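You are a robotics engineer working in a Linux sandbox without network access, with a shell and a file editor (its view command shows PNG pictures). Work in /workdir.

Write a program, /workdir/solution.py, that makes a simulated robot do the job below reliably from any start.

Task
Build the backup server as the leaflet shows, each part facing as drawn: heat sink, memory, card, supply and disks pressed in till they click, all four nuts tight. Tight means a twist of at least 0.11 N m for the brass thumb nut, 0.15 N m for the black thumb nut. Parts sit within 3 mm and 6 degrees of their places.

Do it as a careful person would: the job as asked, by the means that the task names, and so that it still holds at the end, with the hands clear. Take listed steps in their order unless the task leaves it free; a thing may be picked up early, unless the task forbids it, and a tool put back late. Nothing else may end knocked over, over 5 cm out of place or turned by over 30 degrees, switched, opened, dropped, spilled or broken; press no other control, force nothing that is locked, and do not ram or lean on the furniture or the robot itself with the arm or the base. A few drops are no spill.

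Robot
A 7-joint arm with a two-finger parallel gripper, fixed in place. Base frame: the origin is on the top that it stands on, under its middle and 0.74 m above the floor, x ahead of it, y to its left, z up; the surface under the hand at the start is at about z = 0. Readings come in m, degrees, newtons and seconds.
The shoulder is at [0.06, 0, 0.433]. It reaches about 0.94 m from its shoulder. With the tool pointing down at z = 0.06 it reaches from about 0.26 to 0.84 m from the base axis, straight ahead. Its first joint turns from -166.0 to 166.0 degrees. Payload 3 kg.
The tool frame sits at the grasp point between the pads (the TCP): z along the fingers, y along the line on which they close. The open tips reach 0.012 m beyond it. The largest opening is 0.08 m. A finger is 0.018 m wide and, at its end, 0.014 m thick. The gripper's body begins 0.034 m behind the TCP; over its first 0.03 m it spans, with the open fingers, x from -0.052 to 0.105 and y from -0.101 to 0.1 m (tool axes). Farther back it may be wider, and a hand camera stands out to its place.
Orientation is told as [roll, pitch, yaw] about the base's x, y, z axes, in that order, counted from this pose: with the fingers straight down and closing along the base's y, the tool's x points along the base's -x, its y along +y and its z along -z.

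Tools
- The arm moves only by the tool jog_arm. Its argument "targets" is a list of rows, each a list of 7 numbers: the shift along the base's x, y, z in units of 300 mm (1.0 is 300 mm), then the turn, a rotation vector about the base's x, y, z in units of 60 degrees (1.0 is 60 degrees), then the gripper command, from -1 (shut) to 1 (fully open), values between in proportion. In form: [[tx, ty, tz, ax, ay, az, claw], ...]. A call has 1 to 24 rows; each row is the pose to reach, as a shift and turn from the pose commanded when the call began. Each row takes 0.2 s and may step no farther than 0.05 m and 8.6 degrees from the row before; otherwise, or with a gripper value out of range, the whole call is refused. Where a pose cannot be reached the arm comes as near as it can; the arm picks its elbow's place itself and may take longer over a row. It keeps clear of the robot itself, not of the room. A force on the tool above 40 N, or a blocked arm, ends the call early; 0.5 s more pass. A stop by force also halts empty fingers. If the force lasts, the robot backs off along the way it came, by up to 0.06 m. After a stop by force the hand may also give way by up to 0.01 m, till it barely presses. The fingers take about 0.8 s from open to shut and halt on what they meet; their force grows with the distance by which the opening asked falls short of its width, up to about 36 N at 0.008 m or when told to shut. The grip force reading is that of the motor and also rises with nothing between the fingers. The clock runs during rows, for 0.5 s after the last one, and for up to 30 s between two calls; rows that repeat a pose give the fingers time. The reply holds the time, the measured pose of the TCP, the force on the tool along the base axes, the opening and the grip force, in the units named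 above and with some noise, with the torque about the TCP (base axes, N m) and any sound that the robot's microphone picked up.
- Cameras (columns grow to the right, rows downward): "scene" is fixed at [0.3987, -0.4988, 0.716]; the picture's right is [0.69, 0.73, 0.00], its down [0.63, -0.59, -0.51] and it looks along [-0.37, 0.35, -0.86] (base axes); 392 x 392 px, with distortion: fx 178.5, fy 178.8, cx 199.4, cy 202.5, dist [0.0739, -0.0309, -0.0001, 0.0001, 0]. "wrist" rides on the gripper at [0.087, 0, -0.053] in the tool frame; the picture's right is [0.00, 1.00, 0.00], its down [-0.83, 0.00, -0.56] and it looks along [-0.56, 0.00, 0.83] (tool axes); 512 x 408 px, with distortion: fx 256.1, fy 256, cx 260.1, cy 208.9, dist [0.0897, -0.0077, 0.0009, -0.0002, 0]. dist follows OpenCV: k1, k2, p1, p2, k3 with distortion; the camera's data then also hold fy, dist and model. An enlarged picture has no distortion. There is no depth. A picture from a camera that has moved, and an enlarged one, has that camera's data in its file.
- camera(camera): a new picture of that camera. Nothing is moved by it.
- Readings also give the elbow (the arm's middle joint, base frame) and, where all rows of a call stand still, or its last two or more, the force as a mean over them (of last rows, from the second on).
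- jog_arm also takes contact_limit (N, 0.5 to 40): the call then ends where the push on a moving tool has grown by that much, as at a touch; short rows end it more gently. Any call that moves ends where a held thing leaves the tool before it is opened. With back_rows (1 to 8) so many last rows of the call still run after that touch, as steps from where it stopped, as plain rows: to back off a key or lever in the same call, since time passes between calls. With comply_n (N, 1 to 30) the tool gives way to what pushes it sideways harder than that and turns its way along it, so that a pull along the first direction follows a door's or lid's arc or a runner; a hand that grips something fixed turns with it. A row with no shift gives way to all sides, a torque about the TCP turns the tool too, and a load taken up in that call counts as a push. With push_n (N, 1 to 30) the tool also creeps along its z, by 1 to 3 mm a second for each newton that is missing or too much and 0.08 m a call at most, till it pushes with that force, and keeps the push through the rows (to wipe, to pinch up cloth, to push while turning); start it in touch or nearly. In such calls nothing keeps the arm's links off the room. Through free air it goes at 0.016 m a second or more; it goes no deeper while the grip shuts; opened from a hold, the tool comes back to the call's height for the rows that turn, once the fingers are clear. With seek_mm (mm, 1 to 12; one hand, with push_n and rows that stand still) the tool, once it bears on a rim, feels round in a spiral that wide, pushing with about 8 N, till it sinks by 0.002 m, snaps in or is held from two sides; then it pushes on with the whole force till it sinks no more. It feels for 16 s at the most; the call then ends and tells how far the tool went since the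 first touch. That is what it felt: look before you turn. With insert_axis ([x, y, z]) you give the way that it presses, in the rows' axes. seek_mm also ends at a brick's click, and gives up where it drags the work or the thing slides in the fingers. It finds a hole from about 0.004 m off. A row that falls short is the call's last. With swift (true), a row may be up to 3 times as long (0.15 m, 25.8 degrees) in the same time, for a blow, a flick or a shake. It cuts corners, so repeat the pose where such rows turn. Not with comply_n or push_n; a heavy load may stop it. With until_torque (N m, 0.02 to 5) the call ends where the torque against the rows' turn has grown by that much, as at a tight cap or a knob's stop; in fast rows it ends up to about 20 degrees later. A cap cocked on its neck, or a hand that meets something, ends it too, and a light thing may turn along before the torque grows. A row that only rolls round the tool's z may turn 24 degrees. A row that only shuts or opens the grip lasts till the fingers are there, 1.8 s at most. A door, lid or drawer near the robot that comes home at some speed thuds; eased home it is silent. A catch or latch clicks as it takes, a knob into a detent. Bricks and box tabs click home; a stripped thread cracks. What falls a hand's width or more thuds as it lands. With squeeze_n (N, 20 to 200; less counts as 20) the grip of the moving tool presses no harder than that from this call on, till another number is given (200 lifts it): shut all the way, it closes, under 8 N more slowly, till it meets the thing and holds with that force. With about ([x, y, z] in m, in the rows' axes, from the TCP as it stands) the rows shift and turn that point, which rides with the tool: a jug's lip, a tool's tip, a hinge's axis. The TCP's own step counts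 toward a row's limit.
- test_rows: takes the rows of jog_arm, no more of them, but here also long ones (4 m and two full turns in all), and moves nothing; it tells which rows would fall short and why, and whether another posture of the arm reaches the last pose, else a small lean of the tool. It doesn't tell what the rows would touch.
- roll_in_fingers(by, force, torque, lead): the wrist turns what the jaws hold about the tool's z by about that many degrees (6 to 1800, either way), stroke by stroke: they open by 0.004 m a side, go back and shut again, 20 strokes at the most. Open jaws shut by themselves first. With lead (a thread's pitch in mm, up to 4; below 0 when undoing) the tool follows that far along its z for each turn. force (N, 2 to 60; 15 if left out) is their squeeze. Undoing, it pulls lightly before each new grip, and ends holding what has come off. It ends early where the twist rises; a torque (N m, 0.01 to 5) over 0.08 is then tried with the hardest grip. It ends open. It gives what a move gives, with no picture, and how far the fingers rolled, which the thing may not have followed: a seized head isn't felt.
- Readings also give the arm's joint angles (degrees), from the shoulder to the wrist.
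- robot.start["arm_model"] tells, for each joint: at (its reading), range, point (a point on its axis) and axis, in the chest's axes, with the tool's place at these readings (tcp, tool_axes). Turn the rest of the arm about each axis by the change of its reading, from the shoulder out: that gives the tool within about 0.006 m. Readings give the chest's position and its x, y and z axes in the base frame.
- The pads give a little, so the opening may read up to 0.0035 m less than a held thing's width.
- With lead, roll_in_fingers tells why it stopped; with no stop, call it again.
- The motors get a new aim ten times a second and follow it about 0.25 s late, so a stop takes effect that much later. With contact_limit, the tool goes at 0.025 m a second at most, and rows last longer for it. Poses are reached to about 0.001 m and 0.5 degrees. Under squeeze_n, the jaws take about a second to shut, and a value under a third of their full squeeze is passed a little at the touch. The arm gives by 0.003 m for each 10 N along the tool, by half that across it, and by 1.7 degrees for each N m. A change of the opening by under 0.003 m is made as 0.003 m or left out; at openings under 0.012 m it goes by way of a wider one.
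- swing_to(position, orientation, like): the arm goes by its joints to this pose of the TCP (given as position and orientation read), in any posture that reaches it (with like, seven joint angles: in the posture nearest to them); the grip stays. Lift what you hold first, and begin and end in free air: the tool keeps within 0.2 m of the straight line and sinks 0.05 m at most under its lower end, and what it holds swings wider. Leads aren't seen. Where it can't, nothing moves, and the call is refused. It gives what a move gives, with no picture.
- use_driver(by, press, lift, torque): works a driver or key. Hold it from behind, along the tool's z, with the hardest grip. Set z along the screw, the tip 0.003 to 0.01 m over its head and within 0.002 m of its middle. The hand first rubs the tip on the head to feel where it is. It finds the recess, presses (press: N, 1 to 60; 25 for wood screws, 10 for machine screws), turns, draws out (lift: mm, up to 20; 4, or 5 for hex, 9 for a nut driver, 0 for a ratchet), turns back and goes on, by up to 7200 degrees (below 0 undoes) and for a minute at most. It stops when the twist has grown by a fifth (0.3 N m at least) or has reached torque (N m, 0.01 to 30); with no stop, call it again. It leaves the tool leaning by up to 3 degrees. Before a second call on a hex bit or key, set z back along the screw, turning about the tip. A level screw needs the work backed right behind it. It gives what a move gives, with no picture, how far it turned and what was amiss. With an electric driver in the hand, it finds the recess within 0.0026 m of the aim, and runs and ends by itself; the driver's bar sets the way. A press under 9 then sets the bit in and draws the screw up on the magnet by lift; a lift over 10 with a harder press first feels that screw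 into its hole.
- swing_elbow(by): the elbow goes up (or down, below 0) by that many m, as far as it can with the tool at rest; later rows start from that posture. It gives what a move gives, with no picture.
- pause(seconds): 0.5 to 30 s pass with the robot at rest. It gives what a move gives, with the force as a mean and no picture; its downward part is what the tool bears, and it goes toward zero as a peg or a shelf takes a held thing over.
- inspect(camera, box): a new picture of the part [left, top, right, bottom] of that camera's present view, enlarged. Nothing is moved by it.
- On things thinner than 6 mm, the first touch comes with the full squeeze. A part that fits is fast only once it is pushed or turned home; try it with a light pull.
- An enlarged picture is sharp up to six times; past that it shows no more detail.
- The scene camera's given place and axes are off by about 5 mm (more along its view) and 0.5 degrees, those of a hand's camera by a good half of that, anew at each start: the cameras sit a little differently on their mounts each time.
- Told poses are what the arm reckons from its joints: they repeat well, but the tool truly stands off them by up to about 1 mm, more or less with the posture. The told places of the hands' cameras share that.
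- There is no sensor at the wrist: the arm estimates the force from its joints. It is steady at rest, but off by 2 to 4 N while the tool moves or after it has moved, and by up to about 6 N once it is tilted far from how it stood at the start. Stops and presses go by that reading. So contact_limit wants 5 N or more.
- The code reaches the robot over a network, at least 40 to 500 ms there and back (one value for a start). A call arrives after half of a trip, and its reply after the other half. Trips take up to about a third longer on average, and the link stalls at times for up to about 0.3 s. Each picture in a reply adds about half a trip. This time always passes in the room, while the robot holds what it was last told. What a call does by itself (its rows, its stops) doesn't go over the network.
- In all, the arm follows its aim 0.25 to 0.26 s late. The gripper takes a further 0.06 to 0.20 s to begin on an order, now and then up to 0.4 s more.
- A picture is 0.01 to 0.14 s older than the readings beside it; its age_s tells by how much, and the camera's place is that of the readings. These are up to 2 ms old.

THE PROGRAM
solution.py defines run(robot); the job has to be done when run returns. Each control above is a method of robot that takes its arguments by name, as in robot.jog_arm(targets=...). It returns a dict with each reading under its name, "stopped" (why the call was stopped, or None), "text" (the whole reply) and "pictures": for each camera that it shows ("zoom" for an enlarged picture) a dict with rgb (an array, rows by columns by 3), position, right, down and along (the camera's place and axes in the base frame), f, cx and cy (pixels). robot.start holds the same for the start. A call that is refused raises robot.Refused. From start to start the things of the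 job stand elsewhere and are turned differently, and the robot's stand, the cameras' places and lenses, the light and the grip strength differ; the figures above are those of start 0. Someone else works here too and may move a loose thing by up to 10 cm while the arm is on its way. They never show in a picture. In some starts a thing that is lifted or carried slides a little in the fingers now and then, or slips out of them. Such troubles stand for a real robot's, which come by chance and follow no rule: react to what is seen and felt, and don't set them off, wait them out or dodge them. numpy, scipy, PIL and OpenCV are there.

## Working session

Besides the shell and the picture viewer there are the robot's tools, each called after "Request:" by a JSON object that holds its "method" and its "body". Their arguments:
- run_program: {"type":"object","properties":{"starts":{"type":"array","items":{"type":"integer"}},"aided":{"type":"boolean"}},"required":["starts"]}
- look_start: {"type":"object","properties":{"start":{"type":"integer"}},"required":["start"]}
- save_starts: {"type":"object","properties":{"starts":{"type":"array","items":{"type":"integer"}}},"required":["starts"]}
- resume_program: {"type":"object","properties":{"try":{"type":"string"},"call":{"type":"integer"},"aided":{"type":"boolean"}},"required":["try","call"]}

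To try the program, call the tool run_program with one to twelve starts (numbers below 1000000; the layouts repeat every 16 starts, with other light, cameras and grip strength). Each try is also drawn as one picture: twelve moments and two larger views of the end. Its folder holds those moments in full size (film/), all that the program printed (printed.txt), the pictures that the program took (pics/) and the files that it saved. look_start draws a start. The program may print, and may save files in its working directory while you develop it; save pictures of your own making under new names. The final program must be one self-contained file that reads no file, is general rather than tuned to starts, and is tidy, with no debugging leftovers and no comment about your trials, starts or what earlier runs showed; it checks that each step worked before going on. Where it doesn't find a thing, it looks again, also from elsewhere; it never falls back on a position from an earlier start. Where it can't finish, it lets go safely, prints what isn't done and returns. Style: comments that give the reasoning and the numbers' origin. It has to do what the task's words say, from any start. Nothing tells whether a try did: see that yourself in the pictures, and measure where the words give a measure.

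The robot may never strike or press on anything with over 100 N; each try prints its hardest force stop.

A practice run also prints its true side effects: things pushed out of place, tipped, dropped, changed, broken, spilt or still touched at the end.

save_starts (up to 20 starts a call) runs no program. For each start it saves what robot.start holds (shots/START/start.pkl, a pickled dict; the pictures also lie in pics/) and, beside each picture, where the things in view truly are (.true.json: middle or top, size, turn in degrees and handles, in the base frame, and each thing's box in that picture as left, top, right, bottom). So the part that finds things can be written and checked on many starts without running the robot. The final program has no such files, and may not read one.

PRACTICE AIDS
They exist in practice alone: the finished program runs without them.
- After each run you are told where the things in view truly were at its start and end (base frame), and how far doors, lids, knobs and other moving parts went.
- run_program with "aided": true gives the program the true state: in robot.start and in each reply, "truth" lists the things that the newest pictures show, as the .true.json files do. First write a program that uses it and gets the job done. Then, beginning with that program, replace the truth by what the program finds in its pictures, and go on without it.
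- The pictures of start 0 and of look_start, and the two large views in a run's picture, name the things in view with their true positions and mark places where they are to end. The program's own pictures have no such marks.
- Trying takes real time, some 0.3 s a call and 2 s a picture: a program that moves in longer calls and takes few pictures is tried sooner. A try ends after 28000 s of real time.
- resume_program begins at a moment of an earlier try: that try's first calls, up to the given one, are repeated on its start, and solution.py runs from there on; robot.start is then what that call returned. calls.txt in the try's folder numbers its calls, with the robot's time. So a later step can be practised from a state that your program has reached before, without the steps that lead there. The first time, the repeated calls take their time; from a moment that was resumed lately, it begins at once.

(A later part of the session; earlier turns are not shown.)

```bash
cd /workdir && cat src/50_handling.py
```

```text
# ---------------------------------------------------------------------------------------------------------------------
# Handling: picking a part up and bringing it to its place
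# ---------------------------------------------------------------------------------------------------------------------

# Where each part is gripped: a point in its frame (mm), the closing line's yaw (0 is along y) and its width there (mm).
# The tips reach 6 mm past the point, which keeps them clear of the rims and neighbours at the part's place.
DISK_HOLDS = [((18, 0, 108), 90, 29.4), ((0, 0, 88), 90, 69.7)]
HOLDS = {BOARD: [((*CHIPSET, 12), 0, 22), ((*CHIPSET, 22.5), 90, 22)],
         BRASS_NUT: [((0, 0, 17), 0, 17.5)],
         PROCESSOR: [((0, 0, 7.8), yaw, 33.8) for yaw in (0, 90)],
         HEAT_SINK: [((0, 0, 23), yaw, 46) for yaw in (0, 90)],
         MEMORY: [((0, 0, 21), 90, 68)],
         CARD: [((0, -12, 36), 90, 13.8), ((0, 0, 35), 0, 44)],
         SUPPLY: [((0, 0, 27), 0, 43.3)],
         FAN: [((0, 0, 40), 90, 15), ((0, 0, 39), 0, 50)],
         DISKS["blue"]: DISK_HOLDS, DISKS["orange"]: DISK_HOLDS,
         BAR: [((0, 0, 8), 90, 16)],
         BLACK_NUT: [((0, 0, 16), 0, 22.5)]}
HOLDER_DEPTHS = {MEMORY: 7 * MM, CARD: 7 * MM, **dict.fromkeys(DISKS.values(), 20 * MM)}  # of the holders on the mats
PAD_POINT = 6 * MM  # beyond the TCP
# Close to the robot's foot only narrow ranges of lean fit, so the small leans come in fine steps.
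LEANS = sorted({*range(-132, 133, 12), *range(-52, 53, 4)})
ROUGH_LEANS = (0, 12, -12, 20, -20, 30, 38, 42, -36, 52, -52, 66)
WIDEST = 0.073  # what the fingers can take with some play
PLAY, RELEASE = 9 * MM, 5 * MM  # the fingers open this much wider than the part, to take it and to let it go
HOVER = 12 * MM  # a part is lined up this far above where it first meets its seat
BACK = Pose(-0.05 * Z)  # drawn back like this from a grip, the camera has a good view of the part
TOUCH = 7  # N; the force reading wanders by up to 4 N while the arm moves
MAT_LEVEL = Boxes.of([(-1000, 1000, -1000, 1000, -100, MAT / MM)])
CARRY_FLOOR = Boxes.of([(-1000, 1000, -1000, 1000, -100, 50)])  # room for a low thing that someone has moved


class Grip:
    """The tool's pose in a part's frame, and the width there. The opening may read less than that by `give`."""

    def __init__(self, tool, width, cost=0.0, give=0.0045):
        self.tool, self.width, self.cost, self.give = tool, width, cost, give

    def opening(self, play):
        return min(self.width + play, FULL_OPENING)


def grips(kind):
    """All grips on a kind of part, the straight and deep ones first."""
    found = []
    for rank, (point, yaw, width) in enumerate(HOLDS[kind]):
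        for turn, lean, back in itertools.product(range(0, 360, 180 if kind.period else 15), LEANS, (0, 1.5, 3, 4.5)):
            tool = Pose(np.array(point) * MM, tool_turn(yaw + turn, lean)) @ Pose(-(PAD_POINT + back * MM) * Z)
            bite = kind.shape.high[2] - min((tool @ (np.array([x, 0, 12]) * MM))[2] for x in (-9, 9))
            if abs(lean) > 45 or bite > 0.0035:  # how far the deeper corner of a tip gets below the part's top
                found.append(Grip(tool, width * MM, 0.2 * rank + 0.15 * back + 0.8 * bool(lean) + abs(lean) / 60))
    room = HAND.gaps(*stack([grip.tool for grip in found]), kind.hull)
    return sorted((grip for grip, gap in zip(found, room) if gap > 0.002), key=lambda grip: grip.cost)


def rough_grips(thing):
    """Grips from above on a part however it lies, good enough to move it or to turn it over."""
    flat, upright = thing.flattened()
    first, found = math.degrees(math.atan2(*flat.pose.R[1::-1, np.argmin(upright)])), []
    for turn in range(0, 360, 90 if thing.kind.period else 15):
        axes = flat.pose.R.T @ rot(2, first + turn)  # along the pads, along the closing line and up, in the part's frame
        low, high = np.array([thing.kind.shape.extent(axis) for axis in axes.T]).T
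        size = high - low
        depth = min(size[2] - 0.0013, 0.017)
        for lean, aside in itertools.product(ROUGH_LEANS, (0, -0.27, 0.27)) if size[1] < WIDEST else ():
            # The tips' lowest corner goes that deep, and the middle of what the pads then cover goes on the spot.
            R, corner = tool_turn(0, lean), np.array([-9 * np.sign(lean), 0, 12]) * MM
            inwards = R @ (PAD_POINT * Z - corner)
            place = (low + high) / 2 + aside * size * X - min(1, depth / 2 / inwards[2]) * inwards
            tool = Pose(R=axes) @ Pose([*place[:2], high[2] - depth] - R @ corner, R)
            askew = turn % 90 and not upright[2]
            found.append(Grip(tool, size[1], 1.8 + abs(lean) / 60 + 1.5 * abs(aside) + bool(askew), size[1] / 2.5))
    return found


def quarter_turns(kind, turn):
    """How many turns about a closing line bring a part upright from a rest. Upside down counts as the worst."""
    up = np.argmax(abs(turn[2]))
    if up == 2:
        return 0 if turn[2, 2] > 0 else 3
    return 1 if (kind.shape.high - kind.shape.low)[1 - up] < WIDEST else 2


def alike(kind, pose):
    """All poses in which a part looks as it does in this one."""
    return [pose @ at(0, 0, 0, yaw) for yaw in range(0, 360, kind.period or 15)]


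class Handler:
    def __init__(self, scene):
        self.scene, self.arm = scene, scene.arm
        self.held = self.grip = self.taken = None  # `taken` is the tool's pose on the part when it last moved there
        self.grips = {kind: grips(kind) for kind in KINDS}
        self.bench = None  # the place that the mainboard came from: flat, free and easy to reach
        self.intent, self.failures = None, []  # the tool's pose that is being worked at, and those that did not work out

    def ease(self, tool, clearance, rise=0.05):
        """How comfortably the tool gets to a pose and away again: up to 2, and below 0 where it cannot."""
        if tool.R[2, 2] > -0.35 or clearance.to_things([tool]) < 0.001 or HAND.gaps(*stack([tool]), MAT_LEVEL)[0] < 0.002:
            return -1
        above, back = tool.shifted(rise * Z), tool @ BACK
        way = line(tool, above) + line(tool, back)
        gap = min(clearance.to_things(way), 0.5 * clearance.to_body(way) + 0.001)
        room = clearance.joint_room([tool, above]) if gap > 0.001 else 0
        failed = sum(math.exp(-(norm(turn_between(other.R, tool.R)) / 12) ** 2)
                     for other in self.failures if norm(other.t - tool.t) < 0.02)
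        return (min(gap / 0.006, 1) + min(room / 12, 1)) * 0.35 ** failed if room > 2 else -1

    def is_reached(self, tools, hover, clearance):
        """The costly checks: a way in to these poses, and the arm's own word where they are close to its body."""
        way = next(clearance.ways_out([hover, *tools]), None)
        nearer = [tool.shifted(0.002 * unit((SHOULDER - tool.t) * [1, 1, 0])) for tool in tools]
        return way is not None and all(clearance.to_body([tool]) > 0.015 or self.arm.can_reach(tool, clearance.opening)
                                       for tool in nearer + line(hover, way[0], 0.03))

    def choose(self, thing, options, goals, entry):
        """The best grip with the best of the goals for it, or None if no grip suits both the part and a goal."""
        ground = Boxes.of([span(thing.middle / MM, 120, 120, -50, min(thing.lowest, MAT) / MM - 0.3)])
        obstacles, known = Boxes.join([self.scene.obstacles(thing), ground]), {}
        # A part that looks the same when turned round is still best left facing as it came.
        goal_costs = [norm(turn_between(thing.pose.R, goal.R)) / (150 if thing.kind.period else 900) for goal in goals]

        def key(tool, opening):
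            return tuple(np.round(np.r_[tool.t * 200, tool.R.ravel() * 5, opening * 100], 1) + 0)

        def ease(tool, opening, rise):
            if key(tool, opening) not in known:
                known[key(tool, opening)] = self.ease(tool, Clearance(obstacles, opening), rise)
            return known[key(tool, opening)]

        def holds_up(grip, tool, play, hover):
            clearance = self.travelling(thing, grip, grip.opening(play))
            if not self.is_reached([tool], tool.shifted(hover * Z), clearance):
                known[key(tool, clearance.opening)] = -1
            return known[key(tool, clearance.opening)] > 0

        for _ in range(25):
            best, choice = -math.inf, None
            for grip in options:
                if 6 - grip.cost - min(goal_costs) < best:
                    break
                tool = thing.pose @ grip.tool
                here = ease(tool, grip.opening(PLAY), 0.05)
                merit = here - grip.cost - norm(turn_between(self.arm.aim.R, tool.R)) / 900
                for goal, cost in zip(goals, goal_costs) if here > 0 else ():
                    there = ease(goal @ grip.tool, grip.opening(RELEASE), entry + 0.03) if merit + 4 - cost > best else -1
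                    if there > 0 and merit + 2 * there - cost > best:
                        best, choice = merit + 2 * there - cost, (grip, goal)
            if not choice:
                return None
            grip, goal = choice
            LOG("choose", thing.kind.name, best, "cost", grip.cost, "width", grip.width / MM, "lean", round(math.degrees(math.asin(0.999999 * grip.tool.R[2, 0]))), "yaw", round(Pose(R=goal.R @ grip.tool.R @ DOWN).yaw), len(known))
            if (holds_up(grip, thing.pose @ grip.tool, PLAY, 0.02)
                    and holds_up(grip, goal @ grip.tool, RELEASE, entry + HOVER)):
                return choice
        return None

    def travelling(self, *carrying):
        """The clearance for longer moves, as things are now or with a given thing, grip and opening."""
        thing, grip, opening = carrying or (self.held, self.grip, self.arm.opening)
        load = thing and thing.kind.hull.placed(grip.tool.inv)
        return Clearance(Boxes.join([self.scene.obstacles(thing), CARRY_FLOOR]), opening, load)

    def rise(self):
        self.arm.rise(self.travelling())

    def come_over(self, hover, *onward):
        """Travels to open air near a pose and comes in to it, in a posture that can go on through further poses."""
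        self.intent, clearance = onward[0], self.travelling()
        for above, outside in itertools.islice(clearance.ways_out([hover, *onward]), 3):
            if self.arm.travel([outside, above, hover, *onward], clearance):
                break
        else:
            raise Hindered("found no clear way to " + np.array2string(hover.t, precision=3))
        if not self.held:
            self.arm.go(above, hover)
            return
        self.arm.go(above)
        # The part may have slid down in the fingers on its way, and then it touches early.
        if self.arm.follow([hover], step=0.005, contact_limit=TOUCH):
            self.arm.go(self.arm.aim.shifted(min(HOVER, above.t[2] - self.arm.aim.t[2]) * Z))

    def pick(self, thing, goals, entry, roughly=False):
        """Picks a part up with a grip that also suits one of the goals; returns that goal, or None if no grip does."""
        arm, scene, kind = self.arm, self.scene, thing.kind
        seen_from_afar = False
        for _ in range(4):
            options = sorted(self.grips[kind] + (rough_grips(thing) if roughly else []), key=lambda grip: grip.cost)
            choice = self.choose(thing, options, goals, entry)
            if not choice:
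                return None
            grip, goal = choice
            arm.set_opening(grip.opening(PLAY))
            planned = thing.pose @ grip.tool
            self.come_over(planned @ BACK, planned)
            if not scene.refresh(thing) and not seen_from_afar:
                seen_from_afar = scene.look_again(thing)
                if not seen_from_afar:
                    scene.lose(thing)
                    raise Trouble("the " + kind.name + " is no longer where it was")
                continue
            tool = thing.pose @ grip.tool
            LOG("pick", kind.name, "off plan", (tool.t - planned.t) / MM, turn_between(planned.R, tool.R))
            if (norm(tool.t - planned.t) < 0.01 and norm(turn_between(planned.R, tool.R)) < 8
                    and self.ease(tool.shifted(0.0005 * Z), Clearance(scene.obstacles(thing), arm.opening)) > 0):
                break
            self.rise()
        else:
            raise Hindered("the " + kind.name + " is not seen the same way twice")
        arm.settle(tool @ Pose(-0.02 * Z))
        # A part that lies flat offers so little that the tips go down till they touch the ground.
        to_ground = 0.003 * Z * (thing.middle[2] - thing.lowest < 0.0025)
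        stopped = arm.shift(tool.t - arm.pose.t - to_ground, step=0.004, contact_limit=TOUCH)
        if stopped and norm(tool.t - arm.pose.t) > 0.003:
            self.back_off()
            raise Hindered("the fingers met something beside the " + kind.name)
        arm.set_opening(0)
        LOG("  gripped", arm.width / MM, (arm.pose.t - tool.t) / MM)
        if not -grip.give < arm.width - grip.width < 0.003:
            arm.set_opening(grip.opening(PLAY))
            self.back_off()
            raise Hindered("the fingers did not close on the " + kind.name)
        if thing.home is None and thing.pose.tilt < 5:
            thing.home = thing.pose
        self.bench = self.bench or thing.home
        self.held, self.taken, thing.level, arm.has_lost_load = thing, thing.pose.inv @ arm.pose, None, False
        self.grip = Grip(self.taken, grip.width)
        arm.go(arm.aim.shifted(0.025 * Z), step=0.006)
        self.check_load()
        self.rise()
        return goal

    def held_pose(self):
        return self.arm.pose @ self.grip.tool.inv

    def has_dropped(self):
        return self.held is not None and (self.arm.has_lost_load
                                          or self.arm.width < min(self.grip.width - 0.006, self.grip.width / 2))

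    def check_load(self):
        if self.has_dropped():
            raise Trouble("the " + self.held.kind.name + " slipped out")

    def look_at_load(self, in_doubt=False):
        """Measures how the part sits in the fingers now; returns whether it could."""
        self.check_load()
        thing, kind, pads = self.held, self.held.kind, self.taken @ Pose(PAD_POINT * Z)
        before = thing.pose = self.arm.pose @ self.taken.inv
        view = self.scene.close_up(before @ kind.shape.corners, 0.018, thing)
        pose, sureness = self.scene.measure(kind, before, [view], (0.7, 0.7, 0.5, 0.7, 0.8, 1.1), pads)
        LOG("  load", view.name, sureness, (before.inv @ pose).t / MM, turn_between(np.eye(3), (before.inv @ pose).R))
        # Between the pads a part can only slide in their plane (mm) and turn about the closing line.
        slides = itertools.product((0, -6, 6), (0, 5, 10, 15, 20, -5), (0, -10, 10, -20, 20))
        to_beat, in_sight = sureness + 0.06, view.cover(kind.shape, before) + 0.01
        for x, z, turn in slides if in_doubt or sureness < 0.58 else [(0, 0, 0)]:
            guess = nudged(before, pads, np.array([x * MM, 0, z * MM, 0, turn, 0]))
            slid, share = self.scene.measure(kind, guess, [view], (3, 1.2, 3, 1.5, 5, 2.5), pads)
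            merit = share * min(1, 0.1 + view.cover(kind.shape, slid) / in_sight) - 0.002 * norm(slid.t - before.t) / MM
            if merit > max(to_beat, 0.4):
                pose, sureness, to_beat, self.taken = slid, share, merit, slid.inv @ self.arm.pose
                LOG("  slid", sureness, (before.inv @ pose).t / MM, turn_between(np.eye(3), (before.inv @ pose).R))
        if sureness > 0.35:
            thing.pose, self.grip = pose, Grip(pose.inv @ self.arm.pose, self.grip.width)
        return sureness > 0.35

    def ease_with_load(self, goals, entry):
        """The goal that suits the present grip best, and its ease."""
        clearance = Clearance(self.scene.obstacles(self.held), self.grip.opening(RELEASE))
        return max(((self.ease(goal @ self.grip.tool, clearance, entry + 0.03), goal) for goal in goals),
                   key=lambda option: option[0])

    def feel_in(self, goal):
        """Lets a part that stands on a rim feel for its hole; returns how far it then stays above a pose."""
        self.arm.run_rows([self.arm.aim] * 4, push_n=9, seek_mm=4, insert_axis=[0, 0, -1])
        LOG("  felt", (self.held_pose().t - goal.t) / MM, self.arm.force, self.arm.reply["text"][-230:].replace("\n", " "))
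        self.check_load()
        return (self.held_pose().t - goal.t)[2]

    def lower(self, goal, beyond):
        """Lowers the held part till it touches or is a little beyond a pose; returns how far it stays above that."""
        way = (self.held_pose().t - goal.t)[2] + beyond
        self.arm.shift(-way * Z, step=0.002 if way < 0.035 else 0.004, contact_limit=TOUCH)
        self.check_load()
        LOG("  lowered", (self.held_pose().t - goal.t) / MM, self.arm.force)
        return (self.held_pose().t - goal.t)[2]

    def back_off(self):
        """Draws the hand back along the fingers, as far as it goes."""
        if not self.arm.follow([self.arm.aim @ Pose(-0.02 * Z)], 0.005):
            self.arm.follow([self.arm.aim @ BACK @ Pose(0.02 * Z)])

    def release(self):
        self.held.pose = self.held_pose()
        self.held = None
        self.arm.set_opening(self.grip.opening(RELEASE))
        self.back_off()

    def set_down(self, goal, entry):
        """Sets the held part down for a new grip; `entry` is the depth of the holder there, if any."""
        thing, tool = self.held, goal @ self.grip.tool
        self.come_over(tool.shifted((entry + HOVER) * Z), tool)
        self.look_at_load()
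        self.arm.settle((goal @ self.grip.tool).shifted((entry + 0.006) * Z), self.grip.tool.inv.t)
        short = self.lower(goal, 0.004)
        if entry and short > 0.004:
            short = self.feel_in(goal)
        if short > (0.004 if entry else 0.008):
            self.arm.shift(HOVER * Z, step=0.005)
            raise Hindered("the " + thing.kind.name + " does not come down where it should")
        self.release()
        thing.level = Thing(thing.kind, goal).lowest
        self.rise()

    def stopovers(self, thing):
        """Where to set a part down for a better grip, as poses and their entry: righted if possible, else as it lies."""
        kind, scene = thing.kind, self.scene
        others = [other for other in scene.things if other is not thing]
        if kind in HOLDER_DEPTHS and thing.home:
            yield alike(kind, thing.home), HOLDER_DEPTHS[kind]
        # With a small part, the hand turned on its side only clears the table if the part rests on something tall.
        tops = [other.pose @ (other.kind.shape.high * Z) for other in others
                if other.kind in (SUPPLY, HEAT_SINK) and other.pose.tilt < 8 and kind.shape.radius < 0.04]
        spots = [self.bench @ (x * X) for x in (0, 0.04, -0.04) if self.bench]
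        spots = [spot for spot in spots if all(norm((other.middle - spot)[:2]) > 0.04 for other in others)][:1]
        lying, thin = thing.flattened()[0].pose.R, kind in (MEMORY, CARD)  # thin parts do not stand on an edge
        turns = [RESTS[rest] for rest in kind.rests
                 if quarter_turns(kind, RESTS[rest]) < quarter_turns(kind, lying) and not thin]
        turns = sorted(turns, key=lambda turn: quarter_turns(kind, turn)) + [lying] * (not thin or abs(lying[2, 2]) < 0.5)
        for turn, point in itertools.product(turns, tops + spots if thin else spots + tops):
            resting = [Thing(kind, Pose(R=rot(2, yaw) @ turn)) for yaw in range(0, 360, 15)]
            yield [part.pose.shifted(point - [*part.middle[:2], part.lowest]) for part in resting], 0

    def put_back(self):
        """Gets rid of the held part: at a stopover, or else right below the hand."""
        self.held.pose = self.held_pose()
        for poses, entry in self.stopovers(self.held):
            ease, goal = self.ease_with_load(poses, entry)
            if ease > 0:
                try:
                    return self.set_down(goal, entry)
                except Hindered:
                    self.check_load()
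        self.rise()
        self.arm.shift(-self.arm.pose.t * Z, step=0.004, contact_limit=TOUCH)
        self.release()
        self.rise()

    def fetch(self, thing, goals, entry):
        """Gets a part into the fingers in a grip that suits one of the goals, setting it down in between if need be."""
        visited = []
        for _ in range(5):
            goal = self.pick(thing, goals, entry)
            if goal:
                return goal
            visited.append(Thing(thing.kind, thing.pose))
            for poses, depth in self.stopovers(thing):
                poses = [pose for pose in poses if not any(
                    norm(pose @ thing.kind.shape.middle - before.middle) < 0.01
                    and norm(turn_between(pose.R, before.pose.R)) < 55 for before in visited)]
                stopover = poses and self.pick(thing, poses, depth, True)
                if stopover:
                    self.set_down(stopover, depth)
                    break
            else:
                break
        raise Trouble("no grip suits the " + thing.kind.name)
```

```bash
cd /workdir && cat src/60_building.py src/70_main.py; cat dev/full.py dev/mk.sh dev/debug.py dev/lib.py
```

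```text
# ---------------------------------------------------------------------------------------------------------------------
# Building, in the leaflet's order
# ---------------------------------------------------------------------------------------------------------------------

PITCH = {BRASS_NUT: 0.8 * MM, BLACK_NUT: 1 * MM}  # M5 and M6
TIGHT = {BRASS_NUT: 0.11, BLACK_NUT: 0.15}  # N m, from the task
TORQUE_DOUBT = 0.16  # N m; the arm's estimate wanders by up to this much


class Step:
    """A part's seat in the frame of its base. `entry` is how far above that it first meets a rim or stud, and `slack`
    how far above it a light push leaves it (mm)."""

    def __init__(self, kind, base, place, height, entry, slack=0, clicks=False):
        self.kind, self.base, self.seat = kind, base, at(*place, height)
        self.entry, self.slack, self.clicks = entry * MM, slack * MM, clicks
        self.thing, self.done = None, False


def leaflet_steps():
    return ([Step(BOARD, CHASSIS, BOARD_PLACE, STANDOFF, 15)]
            + [Step(BRASS_NUT, BOARD, hole, BOARD_TOP, 12, 5) for hole in HOLES]
            + [Step(PROCESSOR, BOARD, SOCKET, BOARD_TOP, 12, 2.5)]  # the fingertips come to rest on the socket's rim
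            + [Step(HEAT_SINK, BOARD, SOCKET, BOARD_TOP + 6, 6, 2, True)]
            + [Step(MEMORY, BOARD, slot, BOARD_TOP, 7, 8, True) for slot in MEMORY_SLOTS]
            + [Step(CARD, BOARD, CARD_SLOT, BOARD_TOP, 7, 7, True), Step(SUPPLY, CHASSIS, SUPPLY_PLACE, FLOOR, 14, 2, True)]
            + [Step(FAN, CHASSIS, place, FLOOR, 24) for place in FAN_PLACES]
            + [Step(DISKS[colour], CHASSIS, bay, FLOOR, 55, 3, True) for colour, bay in zip(DISK_ORDER, BAYS)]
            + [Step(BAR, CHASSIS, (POSTS[0][0], 0), SHOULDER_OF_POST, 22.3)]
            + [Step(BLACK_NUT, CHASSIS, post, SHOULDER_OF_POST + 10.2, 12.1, 6.2) for post in POSTS])


class Builder(Handler):
    base_is_lost = False

    def base(self, step):
        return next(thing for thing in self.scene.things if thing.kind is step.base)

    def seat(self, step):
        return self.base(step).pose @ step.seat

    def look_at_base(self, step):
        """Measures the chassis or the board round a seat, and moves all that is built so far along with it."""
        base, scene = self.base(step), self.scene
        view = scene.close_up(self.seat(step).t[None], 0.045 + step.kind.shape.radius)
        near, far = (fit(base.kind.shape, base.pose, [view], (shift, shift, 0.7, 0.2, 0.2, shift / 3), Pose(step.seat.t))
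                     for shift in (1.5, 5))
        pose, sureness = far if far[1] > near[1] + 0.05 else near
        LOG("  base", view.name, near[1], far[1], ((pose @ step.seat).t - self.seat(step).t) / MM, turn_between(base.pose.R, pose.R))
        if sureness < 0.33:
            self.base_is_lost = True
            raise Hindered("the " + base.kind.name + " is not seen where it was")
        scene.move_build(pose @ base.pose.inv)

    def press(self, step):
        """Pushes the held part in, ever harder, till it clicks and stays so when the fingers open."""
        arm = self.arm
        # Even a part that has clicked by itself gets a push, for any pull before the fingers open may undo the catch.
        for push in (12, 20, 28, 30, 30):
            arm.run_rows([arm.aim] * 6, push_n=push, insert_axis=[0, 0, -1])
            LOG("  pushed", push, (self.held_pose().t - self.seat(step).t) / MM, arm.force, arm.heard)
            self.check_load()
            if arm.has_clicked:
                arm.set_opening(self.grip.opening(RELEASE))
                if arm.has_clicked:
                    return True
                arm.set_opening(0)
        return False

    def insert(self, step, facing, again):
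        """Lines the held part up over its seat and puts it in; returns whether it went home."""
        arm, taken = self.arm, self.taken
        if not self.look_at_load(again):
            raise Hindered("the " + step.kind.name + " is not seen in the fingers")
        self.look_at_base(step)
        goal = self.seat(step) @ facing
        if taken is not self.taken and self.ease_with_load([goal], step.entry)[0] < 0:
            raise Hindered("the " + step.kind.name + " has slid in the fingers")
        arm.settle((goal @ self.grip.tool).shifted((step.entry + 0.004) * Z), self.grip.tool.inv.t)
        arm.heard = ""
        short, allowed = self.lower(goal, 0.002), step.slack + (0.003 if step.clicks else 0.002)
        if not arm.has_clicked and (short > allowed or again and step.clicks):
            short = self.feel_in(goal)
        return short < allowed and (not step.clicks or self.press(step))

    def put_in(self, step):
        arm, scene, kind = self.arm, self.scene, step.kind
        goals = alike(kind, self.seat(step))
        if self.held:
            ease, goal = self.ease_with_load(goals, step.entry)
            if ease < 0.25:  # as good as that is a pose that has failed twice
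                self.put_back()
        if not self.held:
            if kind in scene.missing():
                scene.find_again(kind)
            if not scene.loose(kind):
                raise Trouble("the " + kind.name + " is not to be found")
            # A part that lies at the seat or has fallen over may be in the way of the others, so it goes first.
            choices = sorted(scene.loose(kind), key=lambda thing: (norm(thing.pose.t - goals[0].t) > 0.05,
                                                                   thing.attempts // 2, -round(thing.pose.tilt / 10)))
            choices[0].attempts += 1
            goal = self.fetch(choices[0], goals, step.entry)
        thing, facing, tool = self.held, self.seat(step).inv @ goal, goal @ self.grip.tool
        hover = tool.shifted((step.entry + HOVER) * Z)
        self.come_over(hover, tool)
        for again in (False, True, True):
            if self.insert(step, facing, again):
                break
            arm.go(arm.aim.shifted((hover.t - arm.aim.t) * Z), step=0.005)
        else:
            raise Hindered("the " + kind.name + " does not go in")
        self.release()
        thing.pose = (self.seat(step) @ facing).shifted(step.slack * Z * (kind in PITCH))
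        if step.clicks and not arm.has_clicked:
            raise Trouble("the " + kind.name + " came loose again")
        self.confirm(step, thing)
        self.rise()

    def confirm(self, step, thing):
        """Looks whether a part that was just let go sits in its place; if not, it counts as loose again."""
        scene = self.scene
        for again in (False, True):
            if again:
                scene.go_look(thing.middle, 0.25, 25)
                self.look_at_base(step)
            view = scene.close_up(thing.pose @ step.kind.shape.corners, 0.012)
            pose, sureness = scene.measure(step.kind, thing.pose, [view], (1.2, 1.2, 0.5, 0.5, 0.5, 2))
            LOG("  seated", view.name, sureness, (thing.pose.inv @ pose).t / MM, turn_between(thing.pose.R, pose.R))
            if sureness > 0.4 and norm(pose.t - thing.pose.t) < 0.003:
                break
        else:
            raise Trouble("the " + step.kind.name + " does not sit right")
        thing.pose, thing.fitted, step.thing = pose, True, thing

    def stroke_room(self, nut, grip, clearance):
        """How far (degrees) the hand can turn a nut back and forth from a grip, up to 60 each way."""
        angles = np.arange(0, 61, 2)
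        free = []
        for side in SIDES:
            things, body = clearance.gaps(*stack([nut @ at(0, 0, 0, side * angle) @ grip.tool for angle in angles]))
            free.append(np.argmin(np.r_[(things > 0.0015) & (body > 0.002), False]) - 1)
        return 2 * min(free)

    def turning_grip(self, nut, way, clearance):
        """The grip that allows the longest strokes on a nut with some way to go down, and half their length."""
        best, choice, down = -math.inf, None, nut.pose.shifted(-way * Z)
        for grip in self.grips[nut.kind]:
            if 5 - grip.cost / 2 < best:
                break
            room = self.stroke_room(down, grip, clearance) if grip.tool.R[2, 2] < -0.6 else 0
            tool = nut.pose @ grip.tool
            cost = grip.cost / 2 + norm(turn_between(self.arm.aim.R, tool.R)) / 900

            def merit(ease):
                return 3 * math.log(room, 60) + ease - cost

            ease = self.ease(tool, clearance) if room >= 8 and merit(2) > best else -1
            while room >= 8 and ease > 0 and merit(ease) > best:
                tools = [tool] + [down @ at(0, 0, 0, side * room) @ grip.tool for side in (1, 0, -1)]
                if clearance.joint_room(tools) > 3 and self.is_reached(tools, tool @ BACK, self.travelling(None, None, clearance.opening)):
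                    best, choice = merit(ease), (grip, room)
                    break
                room *= 0.7
        if not choice:
            raise Trouble("no room to turn the " + nut.kind.name)
        LOG("turning", best, "cost", choice[0].cost, "lean", round(math.degrees(math.asin(0.999999 * choice[0].tool.R[2, 0]))), "yaw", round(Pose(R=nut.pose.R @ choice[0].tool.R @ DOWN).yaw), "room", choice[1])
        return choice

    def way_to_go(self, step):
        """Measures a nut on its stud; returns how far it is above its seat."""
        nut = step.thing
        self.look_at_base(step)
        view = self.scene.close_up(nut.pose @ nut.kind.shape.corners, 0.012)
        pose, sureness = self.scene.measure(nut.kind, nut.pose, [view], (0.8, 0.8, 2, 0.05, 0.05, 0.05))
        LOG("  nut", view.name, sureness, (pose.t - self.seat(step).t) / MM)
        if sureness < 0.35:
            raise Hindered("the " + nut.kind.name + " is not seen on its stud")
        nut.pose = pose
        return max((pose.t - self.seat(step).t)[2], 0)

    def strokes(self, nut, grip, room, way):
        """Takes a nut and gives it a series of strokes; yields how far each went and whether it ended by torque."""
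        arm, opening = self.arm, self.arm.opening

        def tool(angle, height=0.0):
            return nut.pose @ Pose(height * Z, rot(2, angle)) @ grip.tool

        def arc(first, last, height=0.0):
            return [tool(angle, height) for angle in np.linspace(first, last, 2 + int(abs(last - first) / 8.4))]

        arm.settle(tool(0) @ Pose(-0.015 * Z))
        angle = 0
        try:
            if arm.follow([tool(0).shifted(arm.aim.t - arm.pose.t)], step=0.004, contact_limit=TOUCH):
                raise Hindered("the fingers met something beside the " + nut.kind.name)
            for _ in range(16):  # then it is time to look again, for the chassis may creep
                back = [arm.aim] + arc(angle, room) + [tool(room)] * 2  # open, turn back, wait, shut
                stopped = arm.run_rows(back, [opening] * (len(back) - 1) + [0])
                angle = -turn_between(arm.pose.R, tool(0).R)[2]
                if stopped:  # letting go of a nut under strain can jolt the arm
                    arm.set_opening(opening)
                    continue
                if abs(arm.width - grip.width) > 0.004:
                    raise Hindered("the fingers did not close on the " + nut.kind.name)
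                before = arm.pose
                stopped = arm.run_rows(arc(room, -room, -0.0005)[1:], until_torque=TIGHT[nut.kind] + TORQUE_DOUBT)
                stroke, by_torque = -turn_between(before.R, arm.pose.R)[2], "torque" in (stopped or "")
                LOG("   ", 0, round(stroke), arm.reply["wrist_torque"][2], arm.force, arm.width / MM, stopped and stopped[:60])
                sunk = min(stroke / 360 * PITCH[nut.kind], way)
                angle, way, nut.pose = angle - stroke, way - sunk, nut.pose.shifted(-sunk * Z)
                if stopped and not by_torque and stroke < room:
                    raise Hindered("the arm stopped in a stroke: " + stopped)
                yield stroke, by_torque
        finally:
            arm.set_opening(opening)
            arm.run_rows(arc(angle, 0))
            self.back_off()

    def tighten(self, step):
        """Runs a nut down stroke by stroke, till it resists with well over the twist that is asked."""
        nut, opening = step.thing, self.grips[step.kind][0].opening(7 * MM)
        way = max((nut.pose.t - self.seat(step).t)[2], 0)
        nut.pose = Pose(nut.pose.t, rot(2, nut.pose.yaw))
        grip, room = self.turning_grip(nut, way, Clearance(self.scene.obstacles(nut), opening))
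        tools = [nut.pose @ Pose(height * Z, rot(2, angle)) @ grip.tool
                 for height, angle in ((0, 0), (0, room), (0, -room), (-way, -room), (-way, room))]
        self.arm.set_opening(opening)
        self.come_over(tools[0] @ BACK, *tools)
        # The work ends after three stops by torque, or two turns beyond the reckoned way: then the pads have been
        # slipping on a seated nut, which takes 0.25 N m or more at the full squeeze.
        left, stops = way / PITCH[nut.kind] * 360 + 720, []
        while left > 0 and sum(stops[-5:]) < 3:
            count = len(stops)
            with contextlib.closing(self.strokes(nut, grip, room, self.way_to_go(step))) as series:
                for stroke, by_torque in series:
                    left -= stroke
                    stops.append(by_torque)
                    if left <= 0 or sum(stops[-5:]) >= 3:
                        break
            if len(stops) == count:
                raise Hindered("the hand cannot turn about the " + nut.kind.name)
        # A height shows best from the side.
        if self.way_to_go(step) > 0.001 and not (self.scene.go_look(nut.middle, 0.24, 35) and self.way_to_go(step) < 0.0015):
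            raise Trouble("the " + nut.kind.name + " is not down on its seat yet")
        self.rise()

    def recover(self):
        """Gets the hand clear after trouble, and takes in what has changed."""
        if self.has_dropped():
            self.held.pose = self.held_pose()
            self.scene.lose(self.held)
            self.held = None
        self.rise()
        if self.base_is_lost:
            if self.held:
                self.put_back()
            self.scene.move_build(self.scene.find_chassis()[0] @ self.scene.chassis.pose.inv)
            self.base_is_lost = False

    def give_up(self):
        """Puts down what the hand holds and gets it clear."""
        try:
            self.recover()
            if self.held:
                self.put_back()
        except (Trouble, self.arm.robot.Refused) as trouble:
            print("The hand may not be clear:", trouble)

    def do(self, step):
        for attempt in range(10):
            try:
                if attempt:
                    self.recover()
                if not step.thing:
                    self.put_in(step)
                if step.kind in PITCH:
                    self.tighten(step)
                step.done = True
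                return
            except (Trouble, self.arm.robot.Refused) as trouble:
                print(f"{step.kind.name}: {trouble}")
                LOG("TROUBLE", _calls[0], trouble)
                if isinstance(trouble, Hindered) and self.intent and not self.has_dropped():
                    self.failures.append(self.intent)
        raise Trouble("gave up on the " + step.kind.name)


def review(scene, steps):
    """Looks over the finished server; returns the steps whose parts are seen to be out of place."""
    wrong = []
    for x in (-80, 70):
        scene.go_look(scene.chassis.pose @ (np.array([x, 0, 50]) * MM), 0.27)
        for step in steps:
            thing = step.thing
            if abs((scene.chassis.pose.inv @ thing.middle)[0] / MM - x) > 75 or thing.kind is PROCESSOR:
                continue
            view = scene.close_up(thing.pose @ thing.kind.shape.corners, 0.012)
            if view.cover(thing.kind.shape, thing.pose) > 0.3:
                pose, sureness = scene.measure(thing.kind, thing.pose, [view], (1.5, 1.5, 1, 1, 1, 2))
                LOG("  review", thing.kind.name, view.name, sureness, (pose.t - thing.pose.t) / MM)
                if sureness < 0.25 or norm(pose.t - thing.pose.t) > 0.0045:
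                    wrong.append(step)
    return wrong


def run(robot):
    scene = Scene(Arm(robot))
    builder, steps, doubtful = Builder(scene), leaflet_steps(), []
    try:
        scene.set_up()
        scene.survey(KINDS)
        for step in steps:
            builder.do(step)
        doubtful = review(scene, steps)
    except (Trouble, robot.Refused) as trouble:
        print("Stopped:", trouble)
        builder.give_up()
    left = [step.kind.name for step in steps if not step.done]
    print("Not done: " + ", ".join(left) if left else "The server is built.")
    if doubtful:
        print("Not seen in place at the end: " + ", ".join(step.kind.name for step in doubtful))
STOP = 99
_run, _do, _steps = run, Builder.do, leaflet_steps()
leaflet_steps = lambda: _steps
def _do_saved(self, step):
    self.steps = _steps; i = _steps.index(step)
    if step.done: return
    if i >= STOP: raise Trouble("STOP")
    if i == 0 and not STATE: checkpoint(self.scene, "s", self)
    if STATE and self.bench is None and STATE.get("bench"): self.bench = Pose(*STATE["bench"])
    _do(self, step); checkpoint(self.scene, str(i), self)
Builder.do = _do_saved
def run(robot):
    global Scene
    robot = Counted(robot)
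    if STATE:
        scene = restore(robot, STATE); survey = scene.survey
        for step, i in zip(_steps, STATE.get("steps") or []): step.thing, step.done = scene.things[i], True
        scene.set_up = lambda: None
        scene.survey = lambda *a: setattr(scene, "survey", survey)
        Scene = lambda arm: scene
    _run(robot)
#!/bin/bash
# usage: mk.sh program.py [run folder] [checkpoint] ; builds a development solution.py
cd /workdir; cat src/*.py dev/debug.py > solution.py
if [ -n "$2" ]; then echo "STATE = $(cat runs/$2/cp_$3.txt)" >> solution.py; grep -o "'calls': [0-9]*" runs/$2/cp_$3.txt; else echo "STATE = None" >> solution.py; fi
cat $1 >> solution.py; (cd /tmp; python3 /workdir/solution.py) && echo built


import pickle, time, base64, zlib, re
np.set_printoptions(suppress=True, linewidth=220, precision=2)
_log = open("log.txt", "a")
def LOG(*a):
    print(*[("%.2f" % x if isinstance(x, float) else x) for x in a], file=_log, flush=True)
_shots = [0]; _calls = [0]
_shoot = Scene.shoot
def _shoot_saved(self, box):
    view = _shoot(self, box); _shots[0] += 1
    state = dict(rgb=cv2.imencode(".png", view.rgb)[1], told=(view.told.t, view.told.R), f=view.f, centre=view.centre, mount=(self.mount.t, self.mount.R), white=self.white,
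                 tool=(self.arm.pose.t, self.arm.pose.R), width=self.arm.width, things=[(t.kind.name, t.pose.t, t.pose.R) for t in self.things])
    view.name = "v%03d" % _shots[0]
    pickle.dump(state, open(view.name + ".pkl", "wb"))
    return view
Scene.shoot = _shoot_saved
_trace = open("trace.txt", "a")
class Counted:
    def __init__(self, robot):
        self._robot = robot; self.start = robot.start; self.Refused = robot.Refused
    def __getattr__(self, name):
        def call(**k):
            _calls[0] += 1
            short = {a: b for a, b in k.items() if a not in ("targets", "position", "orientation", "like", "camera")}
            try:
                r = getattr(self._robot, name)(**k)
            except self._robot.Refused as e:
                _calls[0] -= 1; print("--", name, {a: np.round(b, 3).tolist() for a, b in k.items() if a != "targets"}, "REFUSED", e, file=_trace, flush=True); raise
            text = [l for l in r["text"].split("\n") if l and not re.match(r"(time_s|position|orientation|ft_force|wrist_torque|width|grasp_force|joint angles|elbow|chest)", l)]
            if name == "inspect": print(_calls[0], "v%03d" % (_shots[0] + 1), file=_trace, flush=True)
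            elif "position" in r: print(_calls[0], name, len(k.get("targets", [])), short, "t", r["time_s"], np.array(r["position"]) * 1000, r["orientation"], "F", r["ft_force"], "T", r["wrist_torque"], "w", r["width"], r["grasp_force"], ("q %s" % np.round(r["joint angles"]).astype(int)), "|", " / ".join(text).replace("joints allow a turn about the tool's z of", "roll"), file=_trace, flush=True)
            else: print(_calls[0], name, " / ".join(text)[:300], file=_trace, flush=True)
            return r
        return call
_KIND = {k.name: k for k in KINDS + [CHASSIS, LEAFLET]}
def checkpoint(scene, name, builder=None):
    P = lambda p: (p.t.tolist(), p.R.tolist())
    arm = scene.arm
    state = dict(calls=_calls[0], shots=_shots[0], mount=P(scene.mount), white=list(map(float, scene.white)), camera=P(scene.camera), aim=P(arm.aim), opening=arm.opening,
                 lens={k: (np.array(v).tolist() if k != "rgb" else v.shape) for k, v in scene.lens.items() if k in ("rgb", "f", "cx", "cy", "dist")},
                 things=[(t.kind.name, P(t.pose), t.fitted) for t in scene.things], leaflet=P(scene.leaflet.pose),
                 bench=builder and builder.bench and P(builder.bench), steps=builder and [scene.things.index(s.thing) for s in builder.steps if s.thing])
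    open("cp_%s.txt" % name, "w").write(repr(state)); LOG("== checkpoint", name, _calls[0], "cpu", time.process_time(), "t", arm.reply["time_s"], "MB", __import__("resource").getrusage(0).ru_maxrss // 1024)
def restore(robot, state):
    _calls[0], _shots[0] = state["calls"], state["shots"]
    if "position" not in robot.start: robot.start = robot.pause(seconds=0.5)
    arm = Arm(robot); arm.opening = state["opening"]; arm.aim = Pose(*state["aim"])
    scene = Scene.__new__(Scene); scene.arm = arm; scene.lens = dict(state["lens"]); scene.lens["rgb"] = np.zeros(state["lens"]["rgb"], np.uint8)
    scene.camera, scene.mount, scene.white = Pose(*state["camera"]), Pose(*state["mount"]), np.array(state["white"])
    scene.things, scene.sketches, scene.last_seen = [], {}, None
    for name, pose, fitted in state["things"]:
        scene.things.append(Thing(_KIND[name], Pose(*pose))); scene.things[-1].fitted = fitted
    scene.chassis = scene.things[0]; scene.leaflet = Thing(LEAFLET, Pose(*state["leaflet"]))
    return scene
import glob, pickle, sys, time
for _f in sorted(glob.glob('/workdir/src/*.py')): exec(compile(open(_f).read(), _f, 'exec'))
np.set_printoptions(suppress=True, linewidth=200, precision=3)
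def hand_screen(width):
    b=fingers(width); return Shape([(c,h+0.0015,False,None) for c,h in zip(b.centres,b.halves)])
def loadview(f, mount=Pose()):
    r=pickle.load(open(f,'rb')); p=r['pictures']; p=p.get('zoom') or p.get('wrist')
    v=View(p,mount); v.name=f.split('/')[-1][:-4]
    if 'tool' in r: v.tool=Pose(*r['tool']); v.screens=[(hand_screen(r['width_']),v.tool)]
    return v
def overlay(v, items, scale=1, gamma=0.7, n=1500):
    im=(255*(v.rgb[:,:,::-1]/255.)**gamma).astype(np.uint8)
    im=cv2.resize(im,None,fx=scale,fy=scale,interpolation=cv2.INTER_CUBIC)
    for shape,pose in items:
        pts,tg=along(*v.edge_samples(shape,pose,n))
        if not len(pts): continue
        px=v.project(pose@pts); o,s=v.nearest_edges(px,v.normals(pose@pts,tg@pose.R.T),4)
        good=(abs(o[:,8])<1.0)&(s[:,8]>0.3)
        for q,g in zip((px+0.5)*scale-0.5,good):
            cv2.circle(im,(int(round(q[0]*16)),int(round(q[1]*16))),10,(0,255,0) if g else (255,0,255),-1,cv2.LINE_AA,4)
    cv2.putText(im,getattr(v,'name',''),(3,12),0,0.45,(0,255,255))
    return im
def tile(ims, cols, out='/tmp/m.png'):
    h=max(i.shape[0] for i in ims); w=max(i.shape[1] for i in ims); rows=-(-len(ims)//cols)
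    W=np.zeros((rows*h,cols*w,3),np.uint8)
    for k,i in enumerate(ims): W[k//cols*h:k//cols*h+i.shape[0],k%cols*w:k%cols*w+i.shape[1]]=i
    cv2.imwrite(out,W)
import json
NAMES={'server chassis':CHASSIS,'mainboard':BOARD,'processor':PROCESSOR,'cooling fan':FAN,'clamp bar':BAR,'brass thumb nut':BRASS_NUT,'heat sink':HEAT_SINK,'memory module':MEMORY,'network card':CARD,'power supply':SUPPLY,'hard disk':DISKS['blue'],'black thumb nut':BLACK_NUT}
def truth(s):
    th={}
    for f in glob.glob(f'/workdir/shots/{s%16}/pics/*.true.json'):
        for t in json.load(open(f))['things']: th[(t['name'],tuple(t['centre']))]=t
    return list(th.values())
def rectify(v,pose,xr,yr,res):
    xs=np.arange(xr[0],xr[1],res); ys=np.arange(yr[1],yr[0],-res); P=np.stack([*np.meshgrid(xs,ys),np.zeros((len(ys),len(xs)))],-1)*MM
    return cv2.remap(np.ascontiguousarray(v.rgb[:,:,::-1]),v.project(pose@P).astype(np.float32),None,cv2.INTER_LINEAR)
def LOG(*a): print(*[("%.2f" % x if isinstance(x, float) else x) for x in a])
BYNAME={k.name:k for k in KINDS+[CHASSIS]}
def loadv(f):
    r=pickle.load(open(f,'rb')); R=r['told'][1]
    pic=dict(rgb=cv2.imdecode(r['rgb'],1),position=r['told'][0],right=R[:,0],down=R[:,1],along=R[:,2],f=r['f'],cx=r['centre'][0]+0.2,cy=r['centre'][1]+0.2)
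    tool=Pose(*r['tool']); things=[Thing(BYNAME[n],Pose(t,R)) for n,t,R in r['things']]
    v=View(pic,Pose(*r['mount']),[(hand_screen(r['width']),tool)]+[(t.kind.shape,t.pose) for t in things],r['white']); v.name=f.split('/')[-1][:-4]; v.tool=tool; v.things=things; v.width=r['width']
    return v
def offline_scene(v):
    s=Scene.__new__(Scene); s.things=list(v.things); s.sketches={}; s.chassis=next(t for t in s.things if t.kind is CHASSIS); s.leaflet=Thing(LEAFLET,s.chassis.pose@at(0,140,0)); s.white=v.white
    return s
class FakeArm:
    q=np.array([0,20,0,130,0,30,0.]); opening=0.03; width=0.03; aim=pose=Pose([.4,0,.3],DOWN); random=np.random.default_rng(0)
def load_state(run,name):
    st=eval(open(f'/workdir/runs/{run}/cp_{name}.txt').read()); s=Scene.__new__(Scene); s.arm=FakeArm(); s.things=[]; s.sketches={}
    for n,p,f in st['things']: s.things.append(Thing(BYNAME[n],Pose(*p))); s.things[-1].fitted=f
    s.chassis=s.things[0]; s.leaflet=Thing(LEAFLET,Pose(*st['leaflet'])); s.camera=Pose(*st['camera']); s.mount=Pose(*st['mount']); s.white=np.array(st['white'])
    return s
def scatter(x,y,c,lim,title='',size=(560,380),text=False):
    im=np.full((size[1],size[0],3),255,np.uint8); x=np.array(x,float); y=np.array(y,float)
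    fx=lambda v:45+(v-x.min())/(np.ptp(x)+1e-9)*(size[0]-65); fy=lambda v:size[1]-25-(v-y.min())/(np.ptp(y)+1e-9)*(size[1]-50)
    col=cv2.applyColorMap(np.clip((np.array(c)-lim[0])/(lim[1]-lim[0])*255,0,255).astype(np.uint8)[:,None],cv2.COLORMAP_JET)[:,0]
    for v in np.linspace(x.min(),x.max(),7): cv2.putText(im,'%.0f'%v,(int(fx(v))-12,size[1]-6),0,0.4,(0,0,0))
    for v in np.linspace(y.min(),y.max(),7): cv2.putText(im,'%.0f'%v,(2,int(fy(v))+4),0,0.4,(0,0,0))
    for a,b,k,v in zip(x,y,col,c):
        if text: cv2.putText(im,'%.0f'%v,(int(fx(a))-8,int(fy(b))+4),0,0.35,tuple(int(0.75*q) for q in k))
        else: cv2.circle(im,(int(fx(a)),int(fy(b))),4,tuple(map(int,k)),-1)
    cv2.putText(im,title,(50,14),0,0.45,(0,0,0)); return im
```

```bash
cd /workdir && export OPENBLAS_NUM_THREADS=1 && cat dev/show.py && python3 dev/show.py 036_start13 3 1 159 160 216 && ls runs | tail -30 | tr '\n' ' '
```

```text
exec(open('/workdir/dev/lib.py').read())
# usage: show.py run cols scale v... : saved views with the things known at that time drawn in
run=sys.argv[1]; run=sorted(glob.glob('/workdir/runs/*'))[-1].split('/')[-1] if run=='.' else run
ims=[]
for n in sys.argv[4:]:
    v=loadv(f'/workdir/runs/{run}/v{int(n.rstrip("r")):03d}.pkl')
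    ims.append(overlay(v,[] if n.endswith('r') else [(t.kind.shape,t.pose) for t in v.things if v.shows(v.project(t.middle),-400)],float(sys.argv[3]),n=500))
tile(ims,int(sys.argv[2]))
032_start3 033_start0 033_start1 033_start13 033_start2 033_start4 033_start7 033_start8 033_start9 034_start0 034_start1 034_start13 034_start2 034_start4 034_start7 034_start8 034_start9 035_start9 036_start0 036_start1 036_start13 036_start2 036_start4 036_start7 036_start8 036_start9 037_start0 037_start1 037_start2 037_start7 
```

View /tmp/m.png

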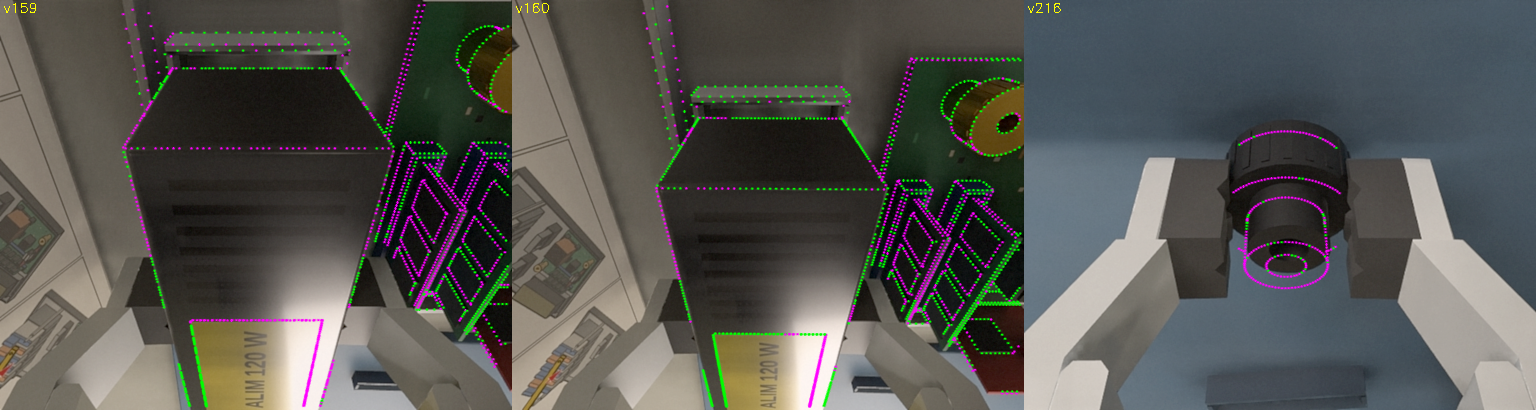

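```bash
cd /workdir && export OPENBLAS_NUM_THREADS=1 && grep -n "examine v" runs/036_start0/log.txt | awk '{print $3,$4,$5}' | tr '\n' ';' | cut -c1-1500
```

```text
v010 power supply;v011 orange disk;v012 orange disk;v013 blue disk;v014 blue disk;v015 blue disk;v016 blue disk;v017 fan [0.91,;v018 fan [0.89,;v019 brass thumb;v020 brass thumb;v021 brass thumb;v022 brass thumb;v023 brass thumb;v024 brass thumb;v025 black thumb;v026 black thumb;v031 clamp bar;v036 mainboard [0.82,;v037 heat sink;v038 card [0.81,;v039 memory module;v040 memory module;v041 processor [0.8,;v042 brass thumb;v043 brass thumb;v044 mainboard [0.76,;v048 brass thumb;v060 brass thumb;v070 processor [0.82,;v074 heat sink;v078 memory module;v082 memory module;v086 card [0.76,;v090 power supply;v094 fan [0.97,;v098 fan [0.97,;v102 blue disk;v106 orange disk;v110 blue disk;v114 blue disk;v118 orange disk;v122 blue disk;v126 clamp bar;v130 black thumb;v140 black thumb;
```

```bash
cd /workdir && export OPENBLAS_NUM_THREADS=1 && python3 dev/show.py 036_start0 3 1 38r 39r 41r 86r 78r 70r
```

```text
(no output)
```

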